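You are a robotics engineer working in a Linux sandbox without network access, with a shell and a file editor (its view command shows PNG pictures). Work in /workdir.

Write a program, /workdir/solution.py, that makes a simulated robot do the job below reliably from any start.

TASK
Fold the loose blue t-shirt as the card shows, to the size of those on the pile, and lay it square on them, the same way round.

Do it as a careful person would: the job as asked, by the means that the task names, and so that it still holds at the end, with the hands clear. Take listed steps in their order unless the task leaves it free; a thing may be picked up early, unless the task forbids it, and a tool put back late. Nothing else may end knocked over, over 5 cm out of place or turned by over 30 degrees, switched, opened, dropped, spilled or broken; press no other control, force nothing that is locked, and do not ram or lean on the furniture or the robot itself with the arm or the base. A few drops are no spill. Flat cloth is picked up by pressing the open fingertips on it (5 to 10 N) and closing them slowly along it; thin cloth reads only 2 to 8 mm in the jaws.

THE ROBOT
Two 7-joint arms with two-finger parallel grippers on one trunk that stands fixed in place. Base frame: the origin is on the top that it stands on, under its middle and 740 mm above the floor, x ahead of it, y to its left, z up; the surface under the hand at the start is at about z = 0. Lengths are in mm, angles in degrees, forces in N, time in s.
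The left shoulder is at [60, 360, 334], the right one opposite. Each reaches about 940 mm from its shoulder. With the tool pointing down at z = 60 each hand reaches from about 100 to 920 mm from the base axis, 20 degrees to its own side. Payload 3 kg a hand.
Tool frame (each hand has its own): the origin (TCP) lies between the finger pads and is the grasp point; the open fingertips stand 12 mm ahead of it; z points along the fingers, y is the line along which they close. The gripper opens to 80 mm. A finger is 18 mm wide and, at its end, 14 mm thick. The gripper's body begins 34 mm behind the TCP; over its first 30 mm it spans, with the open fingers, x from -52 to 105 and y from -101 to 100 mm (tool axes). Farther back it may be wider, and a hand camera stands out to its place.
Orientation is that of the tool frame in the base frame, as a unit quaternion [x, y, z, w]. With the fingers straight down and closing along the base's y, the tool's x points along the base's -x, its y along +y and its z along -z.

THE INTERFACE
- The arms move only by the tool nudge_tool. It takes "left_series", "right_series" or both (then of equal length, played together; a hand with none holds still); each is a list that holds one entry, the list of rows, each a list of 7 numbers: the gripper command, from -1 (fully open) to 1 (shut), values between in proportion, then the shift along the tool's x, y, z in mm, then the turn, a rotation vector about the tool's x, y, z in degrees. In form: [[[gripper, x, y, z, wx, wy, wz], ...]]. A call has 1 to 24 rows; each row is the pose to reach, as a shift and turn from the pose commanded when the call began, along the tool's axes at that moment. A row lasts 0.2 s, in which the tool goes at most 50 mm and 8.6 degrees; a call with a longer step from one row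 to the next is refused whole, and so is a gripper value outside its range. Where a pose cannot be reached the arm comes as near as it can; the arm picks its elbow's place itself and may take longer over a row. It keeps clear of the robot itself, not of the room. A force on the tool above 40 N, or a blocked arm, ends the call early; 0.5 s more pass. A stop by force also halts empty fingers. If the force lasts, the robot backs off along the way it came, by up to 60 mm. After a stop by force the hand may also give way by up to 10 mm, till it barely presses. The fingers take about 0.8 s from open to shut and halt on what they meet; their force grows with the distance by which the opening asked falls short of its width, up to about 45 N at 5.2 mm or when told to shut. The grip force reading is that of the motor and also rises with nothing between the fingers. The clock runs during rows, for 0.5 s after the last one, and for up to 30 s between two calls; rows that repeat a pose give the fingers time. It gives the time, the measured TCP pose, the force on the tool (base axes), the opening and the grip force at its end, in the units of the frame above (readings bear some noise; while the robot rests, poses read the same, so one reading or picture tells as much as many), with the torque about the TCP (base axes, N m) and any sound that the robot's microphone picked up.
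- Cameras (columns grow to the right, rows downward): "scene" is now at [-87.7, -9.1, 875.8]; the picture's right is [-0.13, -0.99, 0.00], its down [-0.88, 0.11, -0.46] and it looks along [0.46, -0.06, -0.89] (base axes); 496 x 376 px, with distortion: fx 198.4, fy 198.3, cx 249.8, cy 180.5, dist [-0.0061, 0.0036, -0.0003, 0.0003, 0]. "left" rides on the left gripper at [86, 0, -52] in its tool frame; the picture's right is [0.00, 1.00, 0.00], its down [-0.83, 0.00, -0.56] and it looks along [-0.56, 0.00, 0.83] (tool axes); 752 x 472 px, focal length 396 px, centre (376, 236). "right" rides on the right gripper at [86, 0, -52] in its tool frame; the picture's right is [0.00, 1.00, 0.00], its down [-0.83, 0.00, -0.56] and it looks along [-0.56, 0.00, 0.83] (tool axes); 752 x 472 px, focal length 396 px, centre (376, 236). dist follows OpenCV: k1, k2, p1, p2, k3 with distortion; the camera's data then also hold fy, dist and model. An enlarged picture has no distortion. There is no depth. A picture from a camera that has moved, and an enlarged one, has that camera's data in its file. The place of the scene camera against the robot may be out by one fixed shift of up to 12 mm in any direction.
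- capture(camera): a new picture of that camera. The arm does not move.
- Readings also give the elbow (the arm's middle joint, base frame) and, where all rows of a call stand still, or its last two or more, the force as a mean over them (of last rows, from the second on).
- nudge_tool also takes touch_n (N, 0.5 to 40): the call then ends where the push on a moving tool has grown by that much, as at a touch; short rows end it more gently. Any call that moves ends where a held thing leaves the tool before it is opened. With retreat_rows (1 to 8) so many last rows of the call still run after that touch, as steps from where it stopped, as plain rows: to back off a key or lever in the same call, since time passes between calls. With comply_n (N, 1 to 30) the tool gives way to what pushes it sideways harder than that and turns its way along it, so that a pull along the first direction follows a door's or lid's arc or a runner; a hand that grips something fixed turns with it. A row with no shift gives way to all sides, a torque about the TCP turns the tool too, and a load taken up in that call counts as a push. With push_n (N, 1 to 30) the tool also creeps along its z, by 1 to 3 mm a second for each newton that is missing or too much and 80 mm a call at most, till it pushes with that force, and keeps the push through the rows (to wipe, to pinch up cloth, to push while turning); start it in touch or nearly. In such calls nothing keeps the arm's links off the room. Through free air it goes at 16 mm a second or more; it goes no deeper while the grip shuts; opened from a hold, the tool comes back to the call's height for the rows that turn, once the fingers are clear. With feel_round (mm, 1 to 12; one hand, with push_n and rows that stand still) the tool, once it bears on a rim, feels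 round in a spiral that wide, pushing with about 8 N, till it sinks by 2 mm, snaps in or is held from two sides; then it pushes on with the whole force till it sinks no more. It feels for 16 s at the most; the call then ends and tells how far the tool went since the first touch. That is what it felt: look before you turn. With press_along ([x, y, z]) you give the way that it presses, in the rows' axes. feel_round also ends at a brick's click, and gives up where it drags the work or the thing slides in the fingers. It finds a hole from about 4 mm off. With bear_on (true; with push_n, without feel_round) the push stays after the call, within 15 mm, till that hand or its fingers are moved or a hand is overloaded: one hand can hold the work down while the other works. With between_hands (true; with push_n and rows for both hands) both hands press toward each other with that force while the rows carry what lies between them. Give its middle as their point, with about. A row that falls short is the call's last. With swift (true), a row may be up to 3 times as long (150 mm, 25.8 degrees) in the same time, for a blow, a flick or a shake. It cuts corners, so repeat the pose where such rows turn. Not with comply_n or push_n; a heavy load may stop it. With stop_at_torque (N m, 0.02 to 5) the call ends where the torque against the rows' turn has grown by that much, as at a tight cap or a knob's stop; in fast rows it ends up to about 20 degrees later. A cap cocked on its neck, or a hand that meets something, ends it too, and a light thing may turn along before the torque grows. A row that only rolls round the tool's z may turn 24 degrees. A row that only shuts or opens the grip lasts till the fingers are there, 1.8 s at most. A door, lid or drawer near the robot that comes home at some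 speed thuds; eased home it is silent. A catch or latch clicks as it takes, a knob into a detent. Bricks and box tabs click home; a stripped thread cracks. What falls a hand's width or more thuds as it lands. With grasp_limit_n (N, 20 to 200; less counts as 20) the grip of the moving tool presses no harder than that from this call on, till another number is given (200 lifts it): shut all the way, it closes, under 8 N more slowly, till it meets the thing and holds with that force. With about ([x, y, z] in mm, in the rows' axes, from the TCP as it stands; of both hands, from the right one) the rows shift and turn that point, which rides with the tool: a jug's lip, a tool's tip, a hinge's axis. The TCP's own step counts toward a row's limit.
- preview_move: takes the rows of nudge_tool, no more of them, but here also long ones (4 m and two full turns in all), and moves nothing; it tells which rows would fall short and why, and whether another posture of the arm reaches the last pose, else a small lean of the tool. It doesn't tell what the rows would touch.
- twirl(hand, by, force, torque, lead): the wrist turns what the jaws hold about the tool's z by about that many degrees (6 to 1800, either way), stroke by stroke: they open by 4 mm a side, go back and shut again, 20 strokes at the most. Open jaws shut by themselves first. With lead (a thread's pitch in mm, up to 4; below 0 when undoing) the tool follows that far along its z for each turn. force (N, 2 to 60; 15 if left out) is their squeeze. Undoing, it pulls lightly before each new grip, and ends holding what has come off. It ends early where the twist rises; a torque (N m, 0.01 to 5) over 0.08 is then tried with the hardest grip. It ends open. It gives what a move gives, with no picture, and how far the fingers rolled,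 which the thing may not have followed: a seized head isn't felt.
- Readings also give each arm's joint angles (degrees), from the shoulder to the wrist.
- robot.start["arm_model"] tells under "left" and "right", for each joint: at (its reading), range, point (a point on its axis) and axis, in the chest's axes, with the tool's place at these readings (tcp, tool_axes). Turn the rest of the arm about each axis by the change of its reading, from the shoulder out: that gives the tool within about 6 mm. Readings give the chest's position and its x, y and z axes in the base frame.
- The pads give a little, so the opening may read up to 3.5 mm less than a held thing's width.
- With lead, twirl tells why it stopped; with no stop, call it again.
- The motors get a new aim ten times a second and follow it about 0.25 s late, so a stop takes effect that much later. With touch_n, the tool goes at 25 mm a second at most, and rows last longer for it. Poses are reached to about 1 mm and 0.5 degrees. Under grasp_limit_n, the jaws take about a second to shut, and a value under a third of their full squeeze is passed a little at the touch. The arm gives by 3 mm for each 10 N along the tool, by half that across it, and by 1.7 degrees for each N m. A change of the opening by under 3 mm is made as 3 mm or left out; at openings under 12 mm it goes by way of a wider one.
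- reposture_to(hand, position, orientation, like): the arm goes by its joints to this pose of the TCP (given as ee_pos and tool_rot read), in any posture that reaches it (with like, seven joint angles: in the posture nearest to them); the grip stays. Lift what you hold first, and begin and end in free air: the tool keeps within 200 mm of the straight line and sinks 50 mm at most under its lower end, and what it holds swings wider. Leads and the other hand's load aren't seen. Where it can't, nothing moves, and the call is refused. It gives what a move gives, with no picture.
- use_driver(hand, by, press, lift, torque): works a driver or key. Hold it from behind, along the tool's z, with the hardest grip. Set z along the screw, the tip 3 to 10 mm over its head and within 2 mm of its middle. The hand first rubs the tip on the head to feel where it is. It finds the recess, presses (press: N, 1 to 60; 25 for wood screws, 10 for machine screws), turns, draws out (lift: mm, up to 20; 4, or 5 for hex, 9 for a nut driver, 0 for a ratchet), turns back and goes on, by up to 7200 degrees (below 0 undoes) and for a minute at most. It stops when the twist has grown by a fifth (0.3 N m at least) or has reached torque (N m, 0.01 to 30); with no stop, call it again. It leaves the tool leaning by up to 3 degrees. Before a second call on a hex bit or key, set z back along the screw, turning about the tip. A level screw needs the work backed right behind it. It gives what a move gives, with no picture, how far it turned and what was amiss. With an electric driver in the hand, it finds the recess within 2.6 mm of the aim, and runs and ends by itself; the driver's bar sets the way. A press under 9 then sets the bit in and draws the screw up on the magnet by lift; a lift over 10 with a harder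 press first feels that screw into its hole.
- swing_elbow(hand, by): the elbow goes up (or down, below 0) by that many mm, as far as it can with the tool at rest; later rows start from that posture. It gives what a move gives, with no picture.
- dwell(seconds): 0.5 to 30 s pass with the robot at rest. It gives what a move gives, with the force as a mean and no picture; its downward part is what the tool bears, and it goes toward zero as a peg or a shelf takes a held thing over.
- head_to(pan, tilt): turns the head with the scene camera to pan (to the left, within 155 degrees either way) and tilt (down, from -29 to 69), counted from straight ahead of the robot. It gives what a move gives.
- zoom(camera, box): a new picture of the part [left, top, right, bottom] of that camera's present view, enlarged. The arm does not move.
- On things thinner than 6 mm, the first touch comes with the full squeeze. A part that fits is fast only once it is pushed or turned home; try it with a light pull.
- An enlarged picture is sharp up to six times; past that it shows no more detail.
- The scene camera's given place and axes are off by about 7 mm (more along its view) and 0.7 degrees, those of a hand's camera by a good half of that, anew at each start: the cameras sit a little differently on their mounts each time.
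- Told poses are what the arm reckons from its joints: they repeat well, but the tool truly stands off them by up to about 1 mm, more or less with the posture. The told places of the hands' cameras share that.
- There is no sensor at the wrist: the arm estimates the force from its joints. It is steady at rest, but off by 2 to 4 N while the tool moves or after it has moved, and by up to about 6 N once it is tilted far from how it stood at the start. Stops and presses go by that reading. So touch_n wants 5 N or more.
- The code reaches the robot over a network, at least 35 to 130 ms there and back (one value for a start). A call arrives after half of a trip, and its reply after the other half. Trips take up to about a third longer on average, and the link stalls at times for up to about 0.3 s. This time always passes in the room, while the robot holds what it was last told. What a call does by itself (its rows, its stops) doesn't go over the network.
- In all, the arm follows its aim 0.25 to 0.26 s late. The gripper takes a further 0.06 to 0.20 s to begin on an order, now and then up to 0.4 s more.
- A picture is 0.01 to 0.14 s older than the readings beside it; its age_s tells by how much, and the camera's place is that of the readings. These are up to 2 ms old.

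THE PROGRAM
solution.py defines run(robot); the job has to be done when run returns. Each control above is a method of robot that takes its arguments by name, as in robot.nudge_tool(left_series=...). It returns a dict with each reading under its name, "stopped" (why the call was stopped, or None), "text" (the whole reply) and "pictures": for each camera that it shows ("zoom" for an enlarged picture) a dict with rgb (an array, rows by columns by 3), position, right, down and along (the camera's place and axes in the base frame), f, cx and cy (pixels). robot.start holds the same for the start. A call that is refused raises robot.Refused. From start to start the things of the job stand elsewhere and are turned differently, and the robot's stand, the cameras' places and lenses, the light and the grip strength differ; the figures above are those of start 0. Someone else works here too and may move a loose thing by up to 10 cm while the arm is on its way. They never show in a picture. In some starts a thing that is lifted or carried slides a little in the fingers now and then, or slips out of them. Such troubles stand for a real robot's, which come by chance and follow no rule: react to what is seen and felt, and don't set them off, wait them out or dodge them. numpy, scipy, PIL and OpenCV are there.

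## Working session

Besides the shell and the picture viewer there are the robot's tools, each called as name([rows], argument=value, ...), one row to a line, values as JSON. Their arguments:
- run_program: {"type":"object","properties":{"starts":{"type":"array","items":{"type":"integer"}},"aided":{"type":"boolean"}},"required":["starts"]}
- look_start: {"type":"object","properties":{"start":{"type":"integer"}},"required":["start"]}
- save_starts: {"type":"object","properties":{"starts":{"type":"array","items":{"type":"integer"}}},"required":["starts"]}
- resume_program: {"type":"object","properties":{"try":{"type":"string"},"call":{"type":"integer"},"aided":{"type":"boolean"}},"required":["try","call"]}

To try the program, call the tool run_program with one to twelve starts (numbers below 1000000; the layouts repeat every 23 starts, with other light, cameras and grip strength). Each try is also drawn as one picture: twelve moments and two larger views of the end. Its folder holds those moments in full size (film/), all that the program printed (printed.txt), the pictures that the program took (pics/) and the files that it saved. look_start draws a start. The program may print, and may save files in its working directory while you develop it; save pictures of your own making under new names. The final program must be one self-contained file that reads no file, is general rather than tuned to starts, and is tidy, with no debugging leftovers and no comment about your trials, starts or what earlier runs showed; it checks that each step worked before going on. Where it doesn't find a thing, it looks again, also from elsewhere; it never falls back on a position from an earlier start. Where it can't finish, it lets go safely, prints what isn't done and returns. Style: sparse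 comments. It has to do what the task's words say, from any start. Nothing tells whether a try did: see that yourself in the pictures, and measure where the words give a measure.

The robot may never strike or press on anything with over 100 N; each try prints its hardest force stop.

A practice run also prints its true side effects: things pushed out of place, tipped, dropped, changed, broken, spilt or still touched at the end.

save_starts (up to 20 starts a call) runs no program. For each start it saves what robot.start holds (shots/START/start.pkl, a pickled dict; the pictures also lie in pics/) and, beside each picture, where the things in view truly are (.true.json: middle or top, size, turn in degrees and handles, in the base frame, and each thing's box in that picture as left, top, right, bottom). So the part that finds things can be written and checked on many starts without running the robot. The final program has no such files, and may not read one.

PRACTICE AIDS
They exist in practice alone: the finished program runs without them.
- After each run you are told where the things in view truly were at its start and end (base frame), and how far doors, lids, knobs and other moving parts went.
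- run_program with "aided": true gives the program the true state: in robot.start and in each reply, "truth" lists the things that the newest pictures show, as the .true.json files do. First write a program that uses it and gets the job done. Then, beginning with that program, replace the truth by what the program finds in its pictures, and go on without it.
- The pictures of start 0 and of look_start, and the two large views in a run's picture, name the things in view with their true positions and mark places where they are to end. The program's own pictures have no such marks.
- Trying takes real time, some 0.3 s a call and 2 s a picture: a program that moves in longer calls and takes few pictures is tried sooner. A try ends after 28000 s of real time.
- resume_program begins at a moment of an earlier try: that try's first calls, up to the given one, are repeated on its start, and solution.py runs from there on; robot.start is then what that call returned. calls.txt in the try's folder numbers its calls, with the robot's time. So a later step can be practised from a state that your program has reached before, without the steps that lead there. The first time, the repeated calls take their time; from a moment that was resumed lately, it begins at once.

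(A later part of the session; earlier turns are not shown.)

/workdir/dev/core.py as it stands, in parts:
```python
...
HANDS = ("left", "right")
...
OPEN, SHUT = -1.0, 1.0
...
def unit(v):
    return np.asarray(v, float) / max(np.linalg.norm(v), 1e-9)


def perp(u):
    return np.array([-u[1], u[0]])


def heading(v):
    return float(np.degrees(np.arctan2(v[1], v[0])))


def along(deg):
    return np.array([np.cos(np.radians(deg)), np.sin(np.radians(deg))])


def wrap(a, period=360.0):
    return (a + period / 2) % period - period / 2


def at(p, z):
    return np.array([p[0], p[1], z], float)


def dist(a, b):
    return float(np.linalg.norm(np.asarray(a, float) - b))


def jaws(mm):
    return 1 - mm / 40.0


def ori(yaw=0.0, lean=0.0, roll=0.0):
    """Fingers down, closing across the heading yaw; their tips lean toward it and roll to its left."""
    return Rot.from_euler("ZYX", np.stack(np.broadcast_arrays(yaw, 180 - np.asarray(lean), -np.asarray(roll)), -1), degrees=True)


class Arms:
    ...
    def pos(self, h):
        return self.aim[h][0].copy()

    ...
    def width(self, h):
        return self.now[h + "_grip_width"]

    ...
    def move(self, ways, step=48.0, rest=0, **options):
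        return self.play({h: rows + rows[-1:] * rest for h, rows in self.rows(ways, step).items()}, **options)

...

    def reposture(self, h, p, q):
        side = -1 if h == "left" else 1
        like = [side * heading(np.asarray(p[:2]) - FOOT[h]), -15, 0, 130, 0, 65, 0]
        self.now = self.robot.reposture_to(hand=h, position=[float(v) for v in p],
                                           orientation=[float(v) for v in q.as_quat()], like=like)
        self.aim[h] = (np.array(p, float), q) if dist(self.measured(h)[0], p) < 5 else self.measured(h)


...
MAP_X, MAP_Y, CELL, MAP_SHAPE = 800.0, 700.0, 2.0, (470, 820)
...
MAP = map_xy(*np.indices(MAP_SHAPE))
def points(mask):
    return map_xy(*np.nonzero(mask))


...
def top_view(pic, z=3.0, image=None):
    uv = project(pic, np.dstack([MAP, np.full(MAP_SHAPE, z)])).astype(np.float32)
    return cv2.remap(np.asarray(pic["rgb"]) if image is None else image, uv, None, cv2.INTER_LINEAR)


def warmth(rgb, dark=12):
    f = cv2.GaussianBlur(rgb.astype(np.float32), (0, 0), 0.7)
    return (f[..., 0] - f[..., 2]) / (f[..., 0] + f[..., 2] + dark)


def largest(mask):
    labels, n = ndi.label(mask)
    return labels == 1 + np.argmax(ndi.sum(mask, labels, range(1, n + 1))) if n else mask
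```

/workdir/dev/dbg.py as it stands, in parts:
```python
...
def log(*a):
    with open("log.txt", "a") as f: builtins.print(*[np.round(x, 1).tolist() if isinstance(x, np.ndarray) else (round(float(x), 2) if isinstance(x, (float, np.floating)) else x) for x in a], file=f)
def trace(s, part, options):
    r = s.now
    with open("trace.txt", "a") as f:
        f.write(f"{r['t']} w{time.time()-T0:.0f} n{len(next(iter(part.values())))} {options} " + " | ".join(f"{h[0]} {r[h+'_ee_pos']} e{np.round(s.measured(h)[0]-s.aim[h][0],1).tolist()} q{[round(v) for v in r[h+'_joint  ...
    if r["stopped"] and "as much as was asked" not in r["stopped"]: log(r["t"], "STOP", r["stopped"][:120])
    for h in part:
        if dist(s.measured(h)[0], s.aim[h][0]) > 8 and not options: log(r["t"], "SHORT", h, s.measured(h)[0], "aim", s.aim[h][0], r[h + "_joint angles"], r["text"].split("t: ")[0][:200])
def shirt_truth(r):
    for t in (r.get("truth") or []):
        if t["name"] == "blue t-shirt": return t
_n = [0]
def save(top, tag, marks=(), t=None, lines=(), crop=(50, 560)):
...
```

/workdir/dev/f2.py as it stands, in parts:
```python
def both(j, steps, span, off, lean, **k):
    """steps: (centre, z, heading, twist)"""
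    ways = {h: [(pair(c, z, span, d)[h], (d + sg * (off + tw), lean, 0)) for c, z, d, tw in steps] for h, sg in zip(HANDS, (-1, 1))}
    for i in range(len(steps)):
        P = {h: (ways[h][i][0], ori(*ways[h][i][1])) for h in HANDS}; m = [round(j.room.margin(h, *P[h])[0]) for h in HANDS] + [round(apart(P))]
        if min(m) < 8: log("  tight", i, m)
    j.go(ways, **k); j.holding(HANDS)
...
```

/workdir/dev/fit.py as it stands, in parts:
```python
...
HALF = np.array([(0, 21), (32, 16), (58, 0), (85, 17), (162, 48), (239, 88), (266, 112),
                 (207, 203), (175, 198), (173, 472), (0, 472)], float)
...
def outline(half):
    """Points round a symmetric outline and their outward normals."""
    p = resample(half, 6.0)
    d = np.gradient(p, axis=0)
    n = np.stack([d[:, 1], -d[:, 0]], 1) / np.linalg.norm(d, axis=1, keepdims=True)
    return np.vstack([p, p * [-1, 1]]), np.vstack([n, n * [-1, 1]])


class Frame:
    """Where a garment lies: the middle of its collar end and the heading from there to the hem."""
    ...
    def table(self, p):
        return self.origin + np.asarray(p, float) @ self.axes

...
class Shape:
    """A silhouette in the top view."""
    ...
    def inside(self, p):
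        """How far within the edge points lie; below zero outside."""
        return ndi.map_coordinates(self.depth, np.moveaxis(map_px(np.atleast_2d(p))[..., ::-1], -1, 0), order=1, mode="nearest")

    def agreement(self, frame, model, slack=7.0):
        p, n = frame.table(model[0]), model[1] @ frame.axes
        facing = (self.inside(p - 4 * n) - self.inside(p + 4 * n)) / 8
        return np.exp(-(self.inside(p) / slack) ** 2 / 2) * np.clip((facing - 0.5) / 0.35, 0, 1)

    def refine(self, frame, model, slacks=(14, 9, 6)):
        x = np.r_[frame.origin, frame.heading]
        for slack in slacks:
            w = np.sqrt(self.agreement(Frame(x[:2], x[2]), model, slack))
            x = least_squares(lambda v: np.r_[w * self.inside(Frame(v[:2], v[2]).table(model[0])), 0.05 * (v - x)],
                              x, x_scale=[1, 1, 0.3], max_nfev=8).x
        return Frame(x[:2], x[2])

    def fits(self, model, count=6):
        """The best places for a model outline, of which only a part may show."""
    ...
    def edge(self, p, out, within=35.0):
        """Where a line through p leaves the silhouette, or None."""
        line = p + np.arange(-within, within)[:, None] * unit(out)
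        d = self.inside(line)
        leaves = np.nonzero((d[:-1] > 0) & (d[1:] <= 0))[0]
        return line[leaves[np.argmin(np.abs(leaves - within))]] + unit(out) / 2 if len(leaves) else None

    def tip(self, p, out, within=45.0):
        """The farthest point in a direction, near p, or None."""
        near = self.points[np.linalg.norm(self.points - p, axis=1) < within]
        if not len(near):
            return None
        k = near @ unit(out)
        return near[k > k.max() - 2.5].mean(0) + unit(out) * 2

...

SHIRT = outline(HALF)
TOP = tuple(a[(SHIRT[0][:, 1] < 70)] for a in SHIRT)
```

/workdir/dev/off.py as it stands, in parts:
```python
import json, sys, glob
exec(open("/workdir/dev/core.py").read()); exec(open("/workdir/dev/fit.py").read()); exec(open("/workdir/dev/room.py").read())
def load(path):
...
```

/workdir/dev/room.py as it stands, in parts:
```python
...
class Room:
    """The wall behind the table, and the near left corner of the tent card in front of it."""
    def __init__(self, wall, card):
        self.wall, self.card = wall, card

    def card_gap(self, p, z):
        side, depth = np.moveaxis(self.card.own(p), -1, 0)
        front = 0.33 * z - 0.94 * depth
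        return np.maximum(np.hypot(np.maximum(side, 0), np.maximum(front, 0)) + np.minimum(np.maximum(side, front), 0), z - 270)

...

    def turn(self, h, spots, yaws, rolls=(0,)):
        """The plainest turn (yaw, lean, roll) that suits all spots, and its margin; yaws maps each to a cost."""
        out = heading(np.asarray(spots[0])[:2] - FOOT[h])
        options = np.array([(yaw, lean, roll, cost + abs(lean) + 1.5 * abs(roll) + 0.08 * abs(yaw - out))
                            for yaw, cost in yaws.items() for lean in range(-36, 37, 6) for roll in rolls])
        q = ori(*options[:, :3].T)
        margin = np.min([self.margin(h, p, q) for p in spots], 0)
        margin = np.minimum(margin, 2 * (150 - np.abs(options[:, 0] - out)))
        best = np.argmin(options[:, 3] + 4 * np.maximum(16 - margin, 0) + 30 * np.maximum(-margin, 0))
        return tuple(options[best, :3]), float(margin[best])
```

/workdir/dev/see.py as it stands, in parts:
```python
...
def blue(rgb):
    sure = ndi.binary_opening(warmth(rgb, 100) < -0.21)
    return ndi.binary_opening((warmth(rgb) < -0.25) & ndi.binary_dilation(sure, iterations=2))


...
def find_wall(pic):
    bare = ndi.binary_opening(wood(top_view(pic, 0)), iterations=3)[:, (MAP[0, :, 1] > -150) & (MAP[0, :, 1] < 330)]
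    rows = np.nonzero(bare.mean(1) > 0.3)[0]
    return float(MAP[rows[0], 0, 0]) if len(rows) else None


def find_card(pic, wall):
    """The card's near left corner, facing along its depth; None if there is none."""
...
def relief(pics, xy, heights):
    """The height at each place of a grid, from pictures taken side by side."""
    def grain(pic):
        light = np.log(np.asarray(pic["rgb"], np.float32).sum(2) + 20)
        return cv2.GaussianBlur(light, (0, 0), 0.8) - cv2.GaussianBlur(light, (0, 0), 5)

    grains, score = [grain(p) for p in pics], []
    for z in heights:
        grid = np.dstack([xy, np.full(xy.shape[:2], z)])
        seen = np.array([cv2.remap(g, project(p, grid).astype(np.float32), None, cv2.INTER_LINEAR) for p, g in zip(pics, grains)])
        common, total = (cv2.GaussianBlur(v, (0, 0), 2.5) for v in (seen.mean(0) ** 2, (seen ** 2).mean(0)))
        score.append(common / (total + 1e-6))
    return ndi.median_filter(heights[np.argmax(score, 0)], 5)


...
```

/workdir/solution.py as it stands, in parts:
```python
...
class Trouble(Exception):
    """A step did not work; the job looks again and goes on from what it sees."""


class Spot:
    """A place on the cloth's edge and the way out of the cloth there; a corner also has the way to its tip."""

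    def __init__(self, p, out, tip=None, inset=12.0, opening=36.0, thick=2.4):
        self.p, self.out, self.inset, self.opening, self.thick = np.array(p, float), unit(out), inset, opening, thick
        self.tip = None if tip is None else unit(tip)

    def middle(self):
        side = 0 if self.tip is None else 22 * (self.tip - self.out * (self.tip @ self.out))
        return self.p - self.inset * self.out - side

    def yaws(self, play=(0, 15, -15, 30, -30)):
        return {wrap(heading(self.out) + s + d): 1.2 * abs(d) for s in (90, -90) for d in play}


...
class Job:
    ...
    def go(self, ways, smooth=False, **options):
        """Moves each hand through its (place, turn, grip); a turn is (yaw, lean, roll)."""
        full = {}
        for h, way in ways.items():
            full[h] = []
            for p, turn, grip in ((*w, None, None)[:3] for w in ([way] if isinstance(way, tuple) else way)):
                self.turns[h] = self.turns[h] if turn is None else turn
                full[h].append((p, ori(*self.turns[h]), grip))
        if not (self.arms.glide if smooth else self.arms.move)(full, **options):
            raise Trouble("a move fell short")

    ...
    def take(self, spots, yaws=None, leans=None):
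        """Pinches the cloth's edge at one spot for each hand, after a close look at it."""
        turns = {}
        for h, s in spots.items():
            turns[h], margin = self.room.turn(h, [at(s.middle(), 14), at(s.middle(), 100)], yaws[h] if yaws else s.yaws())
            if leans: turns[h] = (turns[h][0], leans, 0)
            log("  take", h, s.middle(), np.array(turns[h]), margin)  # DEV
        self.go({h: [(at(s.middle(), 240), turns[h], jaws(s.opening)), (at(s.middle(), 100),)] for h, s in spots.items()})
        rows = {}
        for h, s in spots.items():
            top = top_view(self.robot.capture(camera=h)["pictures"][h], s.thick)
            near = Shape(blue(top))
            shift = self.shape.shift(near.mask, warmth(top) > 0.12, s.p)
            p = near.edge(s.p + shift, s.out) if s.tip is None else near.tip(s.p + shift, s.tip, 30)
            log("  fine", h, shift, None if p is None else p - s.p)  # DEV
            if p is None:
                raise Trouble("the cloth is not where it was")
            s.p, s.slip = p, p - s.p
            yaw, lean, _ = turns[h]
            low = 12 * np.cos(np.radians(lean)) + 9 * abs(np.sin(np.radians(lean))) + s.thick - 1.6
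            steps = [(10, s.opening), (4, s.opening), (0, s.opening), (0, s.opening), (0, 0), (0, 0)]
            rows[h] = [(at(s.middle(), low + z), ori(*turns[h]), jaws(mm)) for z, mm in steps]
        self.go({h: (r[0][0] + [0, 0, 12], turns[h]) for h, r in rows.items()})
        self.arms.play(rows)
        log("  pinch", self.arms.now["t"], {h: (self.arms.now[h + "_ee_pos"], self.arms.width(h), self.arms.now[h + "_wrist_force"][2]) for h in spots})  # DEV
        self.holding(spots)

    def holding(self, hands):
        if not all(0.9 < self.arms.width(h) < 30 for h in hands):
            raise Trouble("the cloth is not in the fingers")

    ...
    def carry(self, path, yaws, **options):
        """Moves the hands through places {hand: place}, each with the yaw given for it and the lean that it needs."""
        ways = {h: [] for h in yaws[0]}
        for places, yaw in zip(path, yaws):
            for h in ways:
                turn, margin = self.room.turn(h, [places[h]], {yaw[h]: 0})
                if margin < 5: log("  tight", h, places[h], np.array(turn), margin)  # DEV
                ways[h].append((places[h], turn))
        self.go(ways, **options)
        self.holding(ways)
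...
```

View /workdir/tmp/m.png

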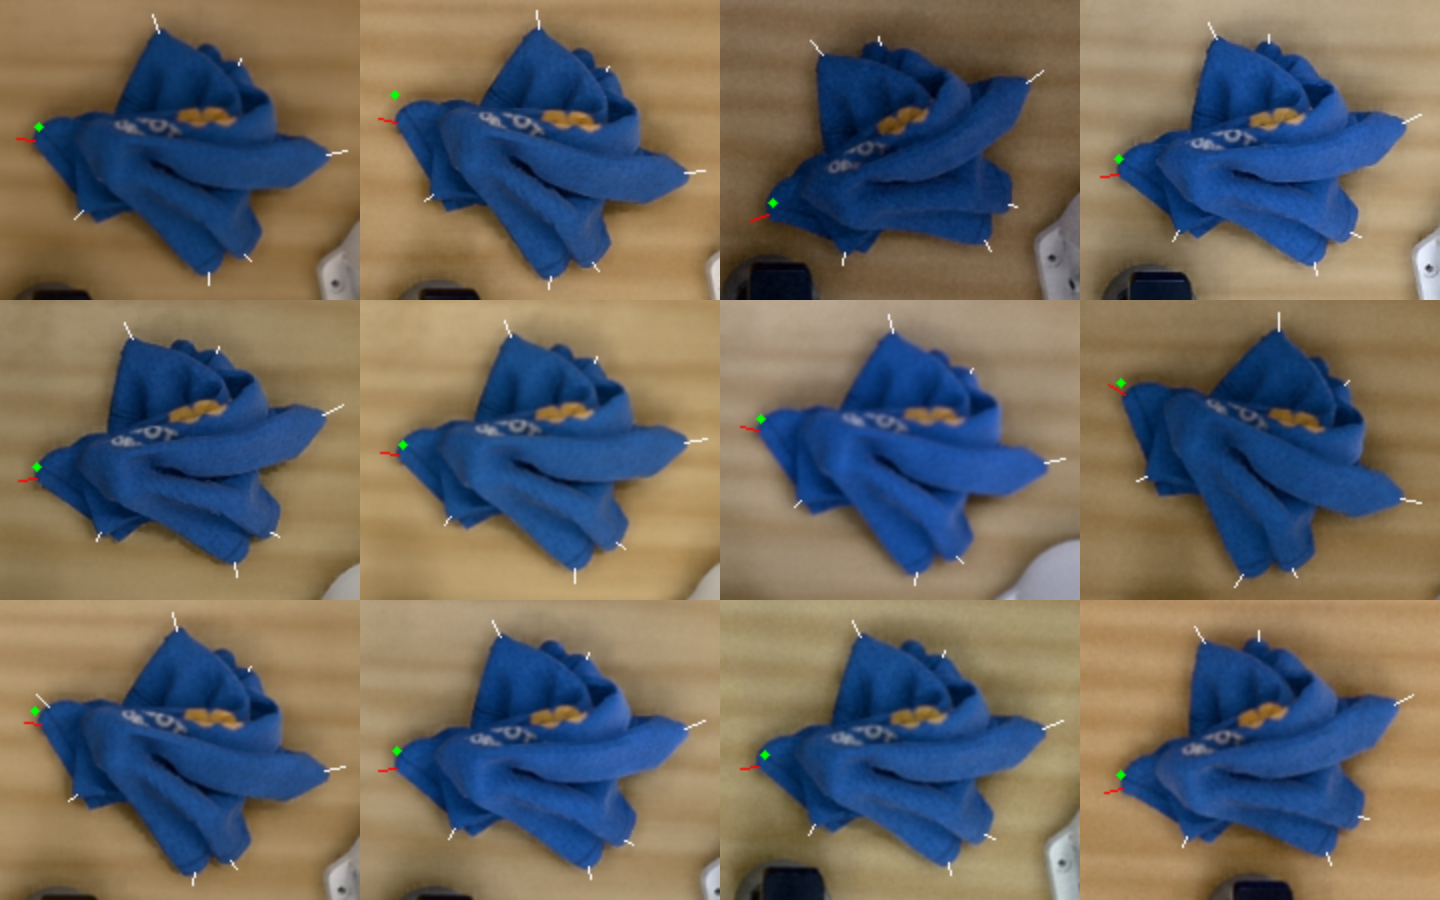

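```bash
cd /workdir; cat > dev/job.py <<'E'


class Trouble(Exception):
    """A step did not work; the job looks again and goes on from what it sees."""


class Spot:
    """A place on the cloth's edge and the way out of the cloth there; a corner also has the way to its tip."""

    def __init__(self, p, out, tip=None, inset=12.0, opening=36.0, thick=2.4, aside=22.0):
        self.p, self.out, self.inset, self.opening, self.thick = np.array(p, float), unit(out), inset, opening, thick
        self.tip = None if tip is None else unit(tip)
        self.aside = np.zeros(2) if tip is None else aside * (self.tip - self.out * (self.tip @ self.out))
        self.moved = np.zeros(2)

    def middle(self):
        return self.p - self.inset * self.out - self.aside


def near_yaw(yaw, play=(10, 20, 30)):
    """Yaws round a wanted one, each with its cost."""
    return {yaw + d: 1.2 * abs(d) for d in (0, *play, *np.negative(play))}


def either_way(out, play=(15, 30, 45)):
    return {wrap(yaw): cost for s in (90, -90) for yaw, cost in near_yaw(heading(out) + s, play).items()}


def pair(x, y, z, span, down=0.0):
    half = perp(along(down)) * span / 2
    return {"left": at((x, y) + half, z), "right": at((x, y) - half, z)}


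class Hands:
    """Looking at the shirt, pinching it and carrying it."""

    def __init__(self, robot):
        self.robot = robot
        self.arms = Arms(robot)
        self.turns = {h: (0, 0, 0) for h in HANDS}
        self.room = self.top = self.shape = None

    def go(self, ways, smooth=False, **options):
        """Moves each hand through its (place, turn, grip); a turn is (yaw, lean, roll)."""
        full = {}
        for h, way in ways.items():
            full[h] = []
            for p, turn, grip in ((*w, None, None)[:3] for w in ([way] if isinstance(way, tuple) else way)):
                self.turns[h] = self.turns[h] if turn is None else turn
                full[h].append((p, ori(*self.turns[h]), grip))
        if not (self.arms.glide if smooth else self.arms.move)(full, **options):
            raise Trouble("a move fell short")

    def station(self, places):
        """Brings empty hands up, to their own side and on to (place, turn), in a natural posture."""
        ways = {}
        for h, (goal, turn) in places.items():
            p, side = self.arms.pos(h), 1 if h == "left" else -1
            ways[h] = [(at(p, max(p[2], 110)),), (goal, turn, OPEN)]
            if p[2] < 370:
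                aside = [np.clip(p[0], 300, self.room.wall - 180), side * max(side * p[1], 130), 380]
                ways[h].insert(1, (aside, tuple(np.add(self.turns[h], turn) / 2), OPEN))
        try:
            self.go(ways, rest=1)
        except Trouble:
            pass
        for h, (goal, turn) in places.items():
            self.turns[h] = turn
            if abs(self.arms.now[h + "_joint angles"][2]) > 45 or dist(self.arms.pos(h), goal) > 5:
                log("  reposture", h)  # DEV
                self.arms.reposture(h, goal, ori(*turn))

    def picture(self, h):
        self.reply = self.robot.capture(camera=h)  # DEV
        return self.reply["pictures"][h]  # DEV
        return self.robot.capture(camera=h)["pictures"][h]

    def see(self, pic, z=3.0):
        """Finds the loose shirt in a picture; False if it is not there or runs out of it."""
        self.top = top_view(pic, z)
        mask = ndi.binary_fill_holes(largest(blue(self.top) & self.room.free))
        self.shape = Shape(mask)
        shown = top_view(pic, z, np.ones(np.shape(pic["rgb"])[:2], np.uint8)) > 0
        return self.shape.area > 12000 and shown[ndi.binary_dilation(mask, iterations=3)].all()

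    def look(self, tag="", near=False):
        far = self.room.wall - 310
        for x, y in [(far, 70), (340, 70), (340, -90), (far, 240)][near:]:
            self.station({"left": ([x, y, 620], (0, -27, 0)), "right": ([360, -420, 430], (0, 0, 0))})
            whole = self.see(self.picture("left"))
            keep(self, tag)  # DEV
            if whole:
                return
        if self.shape.area < 12000:
            raise Trouble("the shirt is not to be seen")

    def take(self, spots, yaws, lean=None):
        """Pinches the cloth's edge at one spot for each hand, after a close look at it."""
        turns = {}
        for h, s in spots.items():
            turns[h], margin = self.room.turn(h, [at(s.middle(), 14), at(s.middle(), 100)], yaws[h], lean)
            log("  take", h, s.middle(), np.array(turns[h]), margin)  # DEV
            if margin < -8:
                raise Trouble("the cloth is out of reach")
        ways = {h: [(at(s.middle(), 240), turns[h], jaws(s.opening)), (at(s.middle(), 100),)] for h, s in spots.items()}
        if len(spots) == 2 and (spots["left"].p - spots["right"].p)[1] < 100:
            first = max(HANDS, key=lambda h: spots[h].p[0])
            if first == "right":
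                self.go({"left": ([330, 260, 420], (0, 0, 0))})
            self.go({first: ways.pop(first)})
        self.go(ways, rest=1)
        for h, s in spots.items():
            self.aim_at(h, s)
        low = {h: 12 * np.cos(np.radians(t[1])) + 9 * abs(np.sin(np.radians(t[1]))) + spots[h].thick - 1.6 for h, t in turns.items()}
        self.go({h: (at(s.middle(), low[h] + 22),) for h, s in spots.items()})
        down = {h: [(at(s.middle(), low[h] + z),) for z in (10, 5, 0)] for h, s in spots.items()}
        try:
            self.go(down, touch_n=16)
        except Trouble:
            for h in spots:
                if self.arms.now[h + "_wrist_force"][2] < 10:
                    self.arms.move({h: down[h][-1]}, step=5, touch_n=12)
        self.go({h: (None, None, SHUT) for h in spots}, rest=1)
        log("  pinch", self.arms.now["t"], {h: (self.arms.now[h + "_ee_pos"], self.arms.width(h), self.arms.now[h + "_wrist_force"][2]) for h in spots})  # DEV
        self.holding(spots)

    def aim_at(self, h, s):
        top = top_view(self.picture(h), s.thick)
        close = Shape(blue(top))
        shift = self.shape.shift(close.mask, warmth(top) > 0.1, s.p)
        p = close.edge(s.p + shift, s.out) if s.tip is None else close.tip(s.p + shift, s.tip, 30)
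        log("  fine", h, shift, None if p is None else p - s.p)  # DEV
        if p is None or dist(p, s.p) > 45:
            raise Trouble("the cloth is not where it was")
        s.p, s.moved = p, p - s.p

    def holds(self, h):
        return self.arms.grip[h] == SHUT and 0.9 < self.arms.width(h) < 40

    def holding(self, hands):
        if not all(map(self.holds, hands)):
            raise Trouble("the cloth is not in the fingers")

    def carry(self, path, yaws, lean=None, **options):
        """Moves the hands through places {hand: place}, each with the yaw given for it and the lean that it needs."""
        ways = {h: [] for h in path[0]}
        for places, yaw in zip(path, yaws if isinstance(yaws, list) else [yaws] * len(path)):
            for h in ways:
                turn, margin = self.room.turn(h, [places[h]], {yaw[h]: 0}, lean)
                if margin < 5: log("  tight", h, places[h], np.array(turn), margin)  # DEV
                ways[h].append((places[h], turn))
        self.go(ways, **options)
        self.holding(ways)

    def let_go(self, hands=HANDS, comb=(0, 0)):
        self.go({h: [(None, None, jaws(26)), (self.arms.pos(h) + at(comb, 2),), (self.arms.pos(h) + at(comb, 45),)] for h in hands})

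    def set_down(self):
        """After a mishap: lays down what a hand still holds and opens both."""
        held = [h for h in HANDS if self.holds(h)]
        high = [h for h in held if self.arms.pos(h)[2] > 120]
        if len(held) == 1 and high:
            h, other = (HANDS if held == ["left"] else HANDS[::-1])
            side = 1 if h == "left" else -1
            self.station({other: ([360, -420 * side, 430], (0, 0, 0))})
            self.arms.move({h: [([380, -20 * side, self.arms.pos(h)[2]], ori()), ([400, 60 + 160 * side, 40],)]})
            self.turns[h] = (0, 0, 0)
        elif high:
            x = np.mean([self.arms.pos(h)[0] for h in held])
            self.arms.move({h: (at(self.arms.pos(h) + [np.clip(x, 330, 520) - x, 0, 0], 60),) for h in held})
        self.arms.move({h: [(None, None, jaws(40)), (self.arms.pos(h) + [0, 0, 50],)] for h in HANDS})
E
cat > dev/spread.py <<'E'


class Spreading(Hands):
    """Step 1 of the card: the shirt ends flat and face down, with its hem by the wall."""

    def spread(self):
        hem_hangs, toward = 0, 90.0
        for turn in range(SPREAD_TRIES):
            self.look(f"s{turn}", near=self.shape is None)
            frame = self.shape.fits(SHIRT)[0]
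            hem, shoulders = self.hem_corners(frame), self.shoulders()
            face_up = self.face_up()
            log(self.arms.now["t"], "STATE", turn, "area", self.shape.area / AREA, "fit", self.shape.agreement(frame, SHIRT).mean(), "head", frame.heading, "up", face_up, "hem", hem is not None, "shoulders", shoulders is not None)  # DEV
            sketch(self, f"s{turn}", frame, shoulders, hem or ())  # DEV
            hem_far = abs(wrap(frame.heading)) < 90
            if hem and not face_up and self.lies_flat(frame):
                return
            try:
                if hem and face_up != hem_far and hem_hangs < 3:
                    hem_hangs += 1
                    self.hang_by_hem(frame, hem)
                elif hem:
                    hem_hangs, side = 0, -1 if face_up else 1
                    self.open_out(hem[side < 0], unit(np.array([side, 1]) @ frame.axes))
                elif shoulders:
                    hem_hangs = 0
                    self.hang_by_shoulders(shoulders)
                else:
                    self.open_out(*self.corner(toward))
                    toward = 180.0
            except (Trouble, self.robot.Refused) as trouble:
                log(self.arms.now["t"], "TROUBLE", str(trouble)[:200])  # DEV
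                toward += 55
                self.set_down()
        raise Trouble("the shirt does not come to lie flat")

    def face_up(self):
        inner = self.shape.depth > 12
        return (inner & (warmth(self.top) > -0.15)).sum() * CELL ** 2 > 700

    def hem_corners(self, frame):
        """Both corners of the hem, on the frame's side +1 and -1, if the lower body lies open."""
        corners = [self.shape.tip(frame.table(HALF[-2] * [s, 1]), np.array([s, 1]) @ frame.axes, 60) for s in (1, -1)]
        if any(c is None for c in corners):
            return None
        body = Frame(np.mean(corners, 0), heading(corners[0] - corners[1]) - 90)
        half = dist(*corners) / 2
        rim = [(s * half, -u) for s in (1, -1) for u in (50, 100, 150)] + [(v * half, 0) for v in (-0.6, 0, 0.6)]
        off = np.abs(self.shape.inside(body.table(rim)))
        log("  hem", 2 * half, off)  # DEV
        return corners if 140 < half < 190 and off.max() < 28 and off.mean() < 14 else None

    def shoulders(self):
        """The shirt's place if its collar and shoulders lie open."""
        middle = np.abs(TOP[0][:, 0]) < 140
        frames = self.shape.fits(SHIRT) + self.shape.fits(TOP)
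        frames = [self.shape.refine(f, TOP) for f in frames]
        scores = [self.shape.agreement(f, TOP)[middle].mean() for f in frames]
        log("  shoulders", np.sort(scores)[::-1].round(2).tolist())  # DEV
        return frames[np.argmax(scores)] if max(scores) > 0.68 else None

    def lies_flat(self, frame):
        rim = self.shape.inside(frame.table(SHIRT[0]))
        log("  flat", np.percentile(rim, [0, 5, 50, 95, 100]))  # DEV
        return abs(wrap(frame.heading)) < 15 and self.shape.area > 0.93 * AREA and rim.min() > -30 and rim.max() < 25

    def corner(self, toward):
        """A sharp corner that the left hand reaches, on one side of the cloth if there is one."""
        def worth(corner):
            p, out, sharp = corner
            margin = self.room.turn("left", [at(p - 18 * out, 14)], either_way(out))[1]
            return 0.5 * sharp + unit(p - self.shape.points.mean(0)) @ along(toward) - 3 * (margin < 0)
        return max(self.shape.corners(), key=worth)[:2]

    def open_out(self, p, out):
        """Hangs the shirt by one corner, then by that and the one that hung lowest."""
        log("OPEN_OUT", p, out)  # DEV
        wall, right_y = self.room.wall, max(-190, self.room.card.origin[1] + 135)
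        self.take({"left": Spot(p, out, out, inset=16, opening=44, thick=3.5)}, {"left": either_way(out)})
        foot, head = np.array([270, max(right_y, -110)]), np.array([wall - 190, 0.0])
        head[1] = foot[1] + np.sqrt(570 ** 2 - (head - foot)[0] ** 2)
        way = unit(head - foot)
        yaw = {"left": heading(way) - 90}
        self.go({"left": (at(self.arms.pos("left"), 150),)})
        self.carry([{"left": at(foot, 620)}], yaw, smooth=True)
        self.carry([{"left": at(foot + s * way, z)} for s, z in ((0, 545), (60, 515), (490, 100), (570, 30))], yaw)
        self.station({"right": (at(foot + [70, 0], 430), (0, -20, 0))})
        self.see(self.picture("right"))
        keep(self, "rope")  # DEV
        p = max((c[0] for c in self.shape.corners()), key=lambda c: dist(c, head))
        out = unit(p - head)
        sketch(self, "rope", marks=[p])  # DEV
        self.take({"right": Spot(p, out, out, inset=12, opening=36, thick=3)}, {"right": near_yaw(heading(out) + 90)})
        left, right = (self.arms.pos(h)[:2] for h in HANDS)
        span, (x, y) = min(dist(left, right) - 4, 500), (left + right) / 2
        down, centre = heading(left - right) - 90, right_y + span / 2
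        log("  span", span)  # DEV
        self.carry([pair(x, y, 150, span, down), pair(330, centre, 420, span), pair(wall - 470, centre, 400, span)],
                   [dict(left=down, right=down), *[dict(left=0, right=0)] * 2], smooth=True)
        self.lay(wall - 470, wall - 85, centre, 325, span, dict(left=0, right=0))

    def lay(self, x0, x1, y, drop, span, yaws):
        """Lays out the hanging shirt: its lower edge meets the table at x0 and the hands end at x1."""
        way = np.sign(x1 - x0)
        steps = (x0, drop + 10), (x0 + 50 * way, drop - 22), (x1 - 110 * way, 130), (x1, 24)
        self.carry([pair(x, y, z, span) for x, z in steps], yaws, smooth=True)
        self.let_go()

    def lift(self, spots, across, steps, slack):
        """Takes two spots, the left hand the one more to the left, and carries them through (x, z)."""
        spots = dict(zip(HANDS, sorted(spots, key=lambda s: -s.p[1])))
        down = heading(spots["left"].p - spots["right"].p) - 90
        self.take(spots, {h: near_yaw(down + across[h], (10, 20)) for h in HANDS})
        left, right = (self.arms.pos(h)[:2] for h in HANDS)
        span, (x, y) = dist(left, right) + slack, (left + right) / 2
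        yaws = {h: self.turns[h][0] - down for h in HANDS}
        path = [pair(x, y, 70, span - slack, down)] + [pair(x, self.room.middle, z, span) for x, z in steps]
        self.carry(path, [{h: yaws[h] + down for h in HANDS}] + [yaws] * len(steps), smooth=True)
        log("  span", span)  # DEV
        return span, yaws

    def hang_by_shoulders(self, frame):
        log("SHOULDERS", frame.origin, frame.heading)  # DEV
        x = self.room.wall - 125
        spots = [Spot(frame.table([160 * s, 47]), -frame.down) for s in (1, -1)]
        span, yaws = self.lift(spots, dict(left=-90, right=90), [(x - 130, 260), (x - 50, 455), (x, 455)], 2)
        self.lay(x, max(x - 420, 250), self.room.middle, 410, span, yaws)

    def hang_by_hem(self, frame, corners):
        log("HEM", np.array(corners))  # DEV
        far, near, y = self.room.wall - 90, self.room.wall - 545, self.room.middle
        across = unit(corners[0] - corners[1])
        spots = [Spot(p, across * s, across * s + frame.down) for p, s in zip(corners, (1, -1))]
        span, yaws = self.lift(spots, dict(left=0, right=0), [(np.clip(np.mean(corners, 0)[0], 320, far - 60), 250), (far - 50, 490), (far, 490)], 6)
        self.carry([pair(x, y, z, span) for x, z in ((far, 455), (far - 220, 280), (near + 50, 300))], yaws, smooth=True)
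        self.carry([pair(near, y, 490, span)], yaws, smooth=True)
        self.lay(near, near + 470, y, 450, span, yaws)
E
cat > dev/main.py <<'E'


class Job(Spreading):
    def survey(self):
        self.go({h: (at(self.arms.pos(h), 430),) for h in HANDS})
        self.go({"left": ([350, 70, 620], (0, -27, 0)), "right": ([270, -400, 500], (0, -5, 0))}, rest=2)
        wall = find_wall(self.picture("left"))
        self.room = Room(wall, find_card(self.picture("right"), wall))
        log("room", wall, self.room.card.origin, self.room.card.heading)  # DEV


SPREAD_TRIES = 6
def run(robot):
    job = Job(robot)
    job.survey()
    try: job.spread(); log("FLAT")
    except Trouble as t: log("GAVE UP", t)
E
python - <<'E'
s=open('dev/room.py').read()
s=s.replace('''        self.wall, self.card = wall, card
''','''        self.wall, self.card = wall, card
        self.middle = max(0.0, card.origin[1] + 285)
        self.free = (MAP[..., 0] < wall + 10) & (MAP[..., 0] > 20) & (MAP[..., 1] > -380) & (self.card_gap(MAP, 0) > 0)
''').replace('def turn(self, h, spots, yaws, rolls=(0,)):','def turn(self, h, spots, yaws, lean=None):').replace('''        options = np.array([(yaw, lean, roll, cost + abs(lean) + 1.5 * abs(roll) + 0.08 * abs(yaw - out))
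                            for yaw, cost in yaws.items() for lean in range(-36, 37, 6) for roll in rolls])
''','''        options = np.array([(yaw, lean, 0, cost + abs(lean) + 0.08 * abs(yaw - out))
                            for yaw, cost in yaws.items() for lean in (range(-36, 37, 6) if lean is None else [lean])])
''')
open('dev/room.py','w').write(s)
s=open('dev/fit.py').read()
s=s.replace('''SHIRT = outline(HALF)
''','''SHIRT = outline(HALF)
AREA = 2 * cv2.contourArea(HALF.astype(np.float32))
''')
open('dev/fit.py','w').write(s)
s=open('dev/dbg.py').read()
s+='''
def keep(j, tag):
    _n[0] += 1
    pickle.dump(dict(pic=list(j.reply["pictures"].values())[0], truth=j.reply.get("truth"), wall=j.room.wall, card=(j.room.card.origin, j.room.card.heading)), open(f"k{_n[0]:02d}_{tag}.pkl", "wb"))
def sketch(j, tag, frame=None, top=None, marks=(), lines=(), crop=(50, 560)):
    full = np.vstack([HALF, HALF[::-1] * [-1, 1]]); _n[0] -= 1
    save(j.top, tag, marks, shirt_truth(j.reply), list(lines) + ([frame.table(full)] if frame else []) + ([top.table(full[full[:, 1] < 60])] if top else []), crop)
'''
open('dev/dbg.py','w').write(s)
E
cat > dev/mk.sh <<'E'
#!/bin/bash
cd /workdir; cat dev/core.py dev/fit.py dev/room.py dev/see.py dev/tow.py dev/dbg.py dev/job.py dev/spread.py "$@" > solution.py; python -m py_compile solution.py && echo ok
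E
dev/mk.sh dev/main.py; grep -n "Refused" dev/*.py | head
```

```text
ok
dev/spread.py:31:            except (Trouble, self.robot.Refused) as trouble:
```

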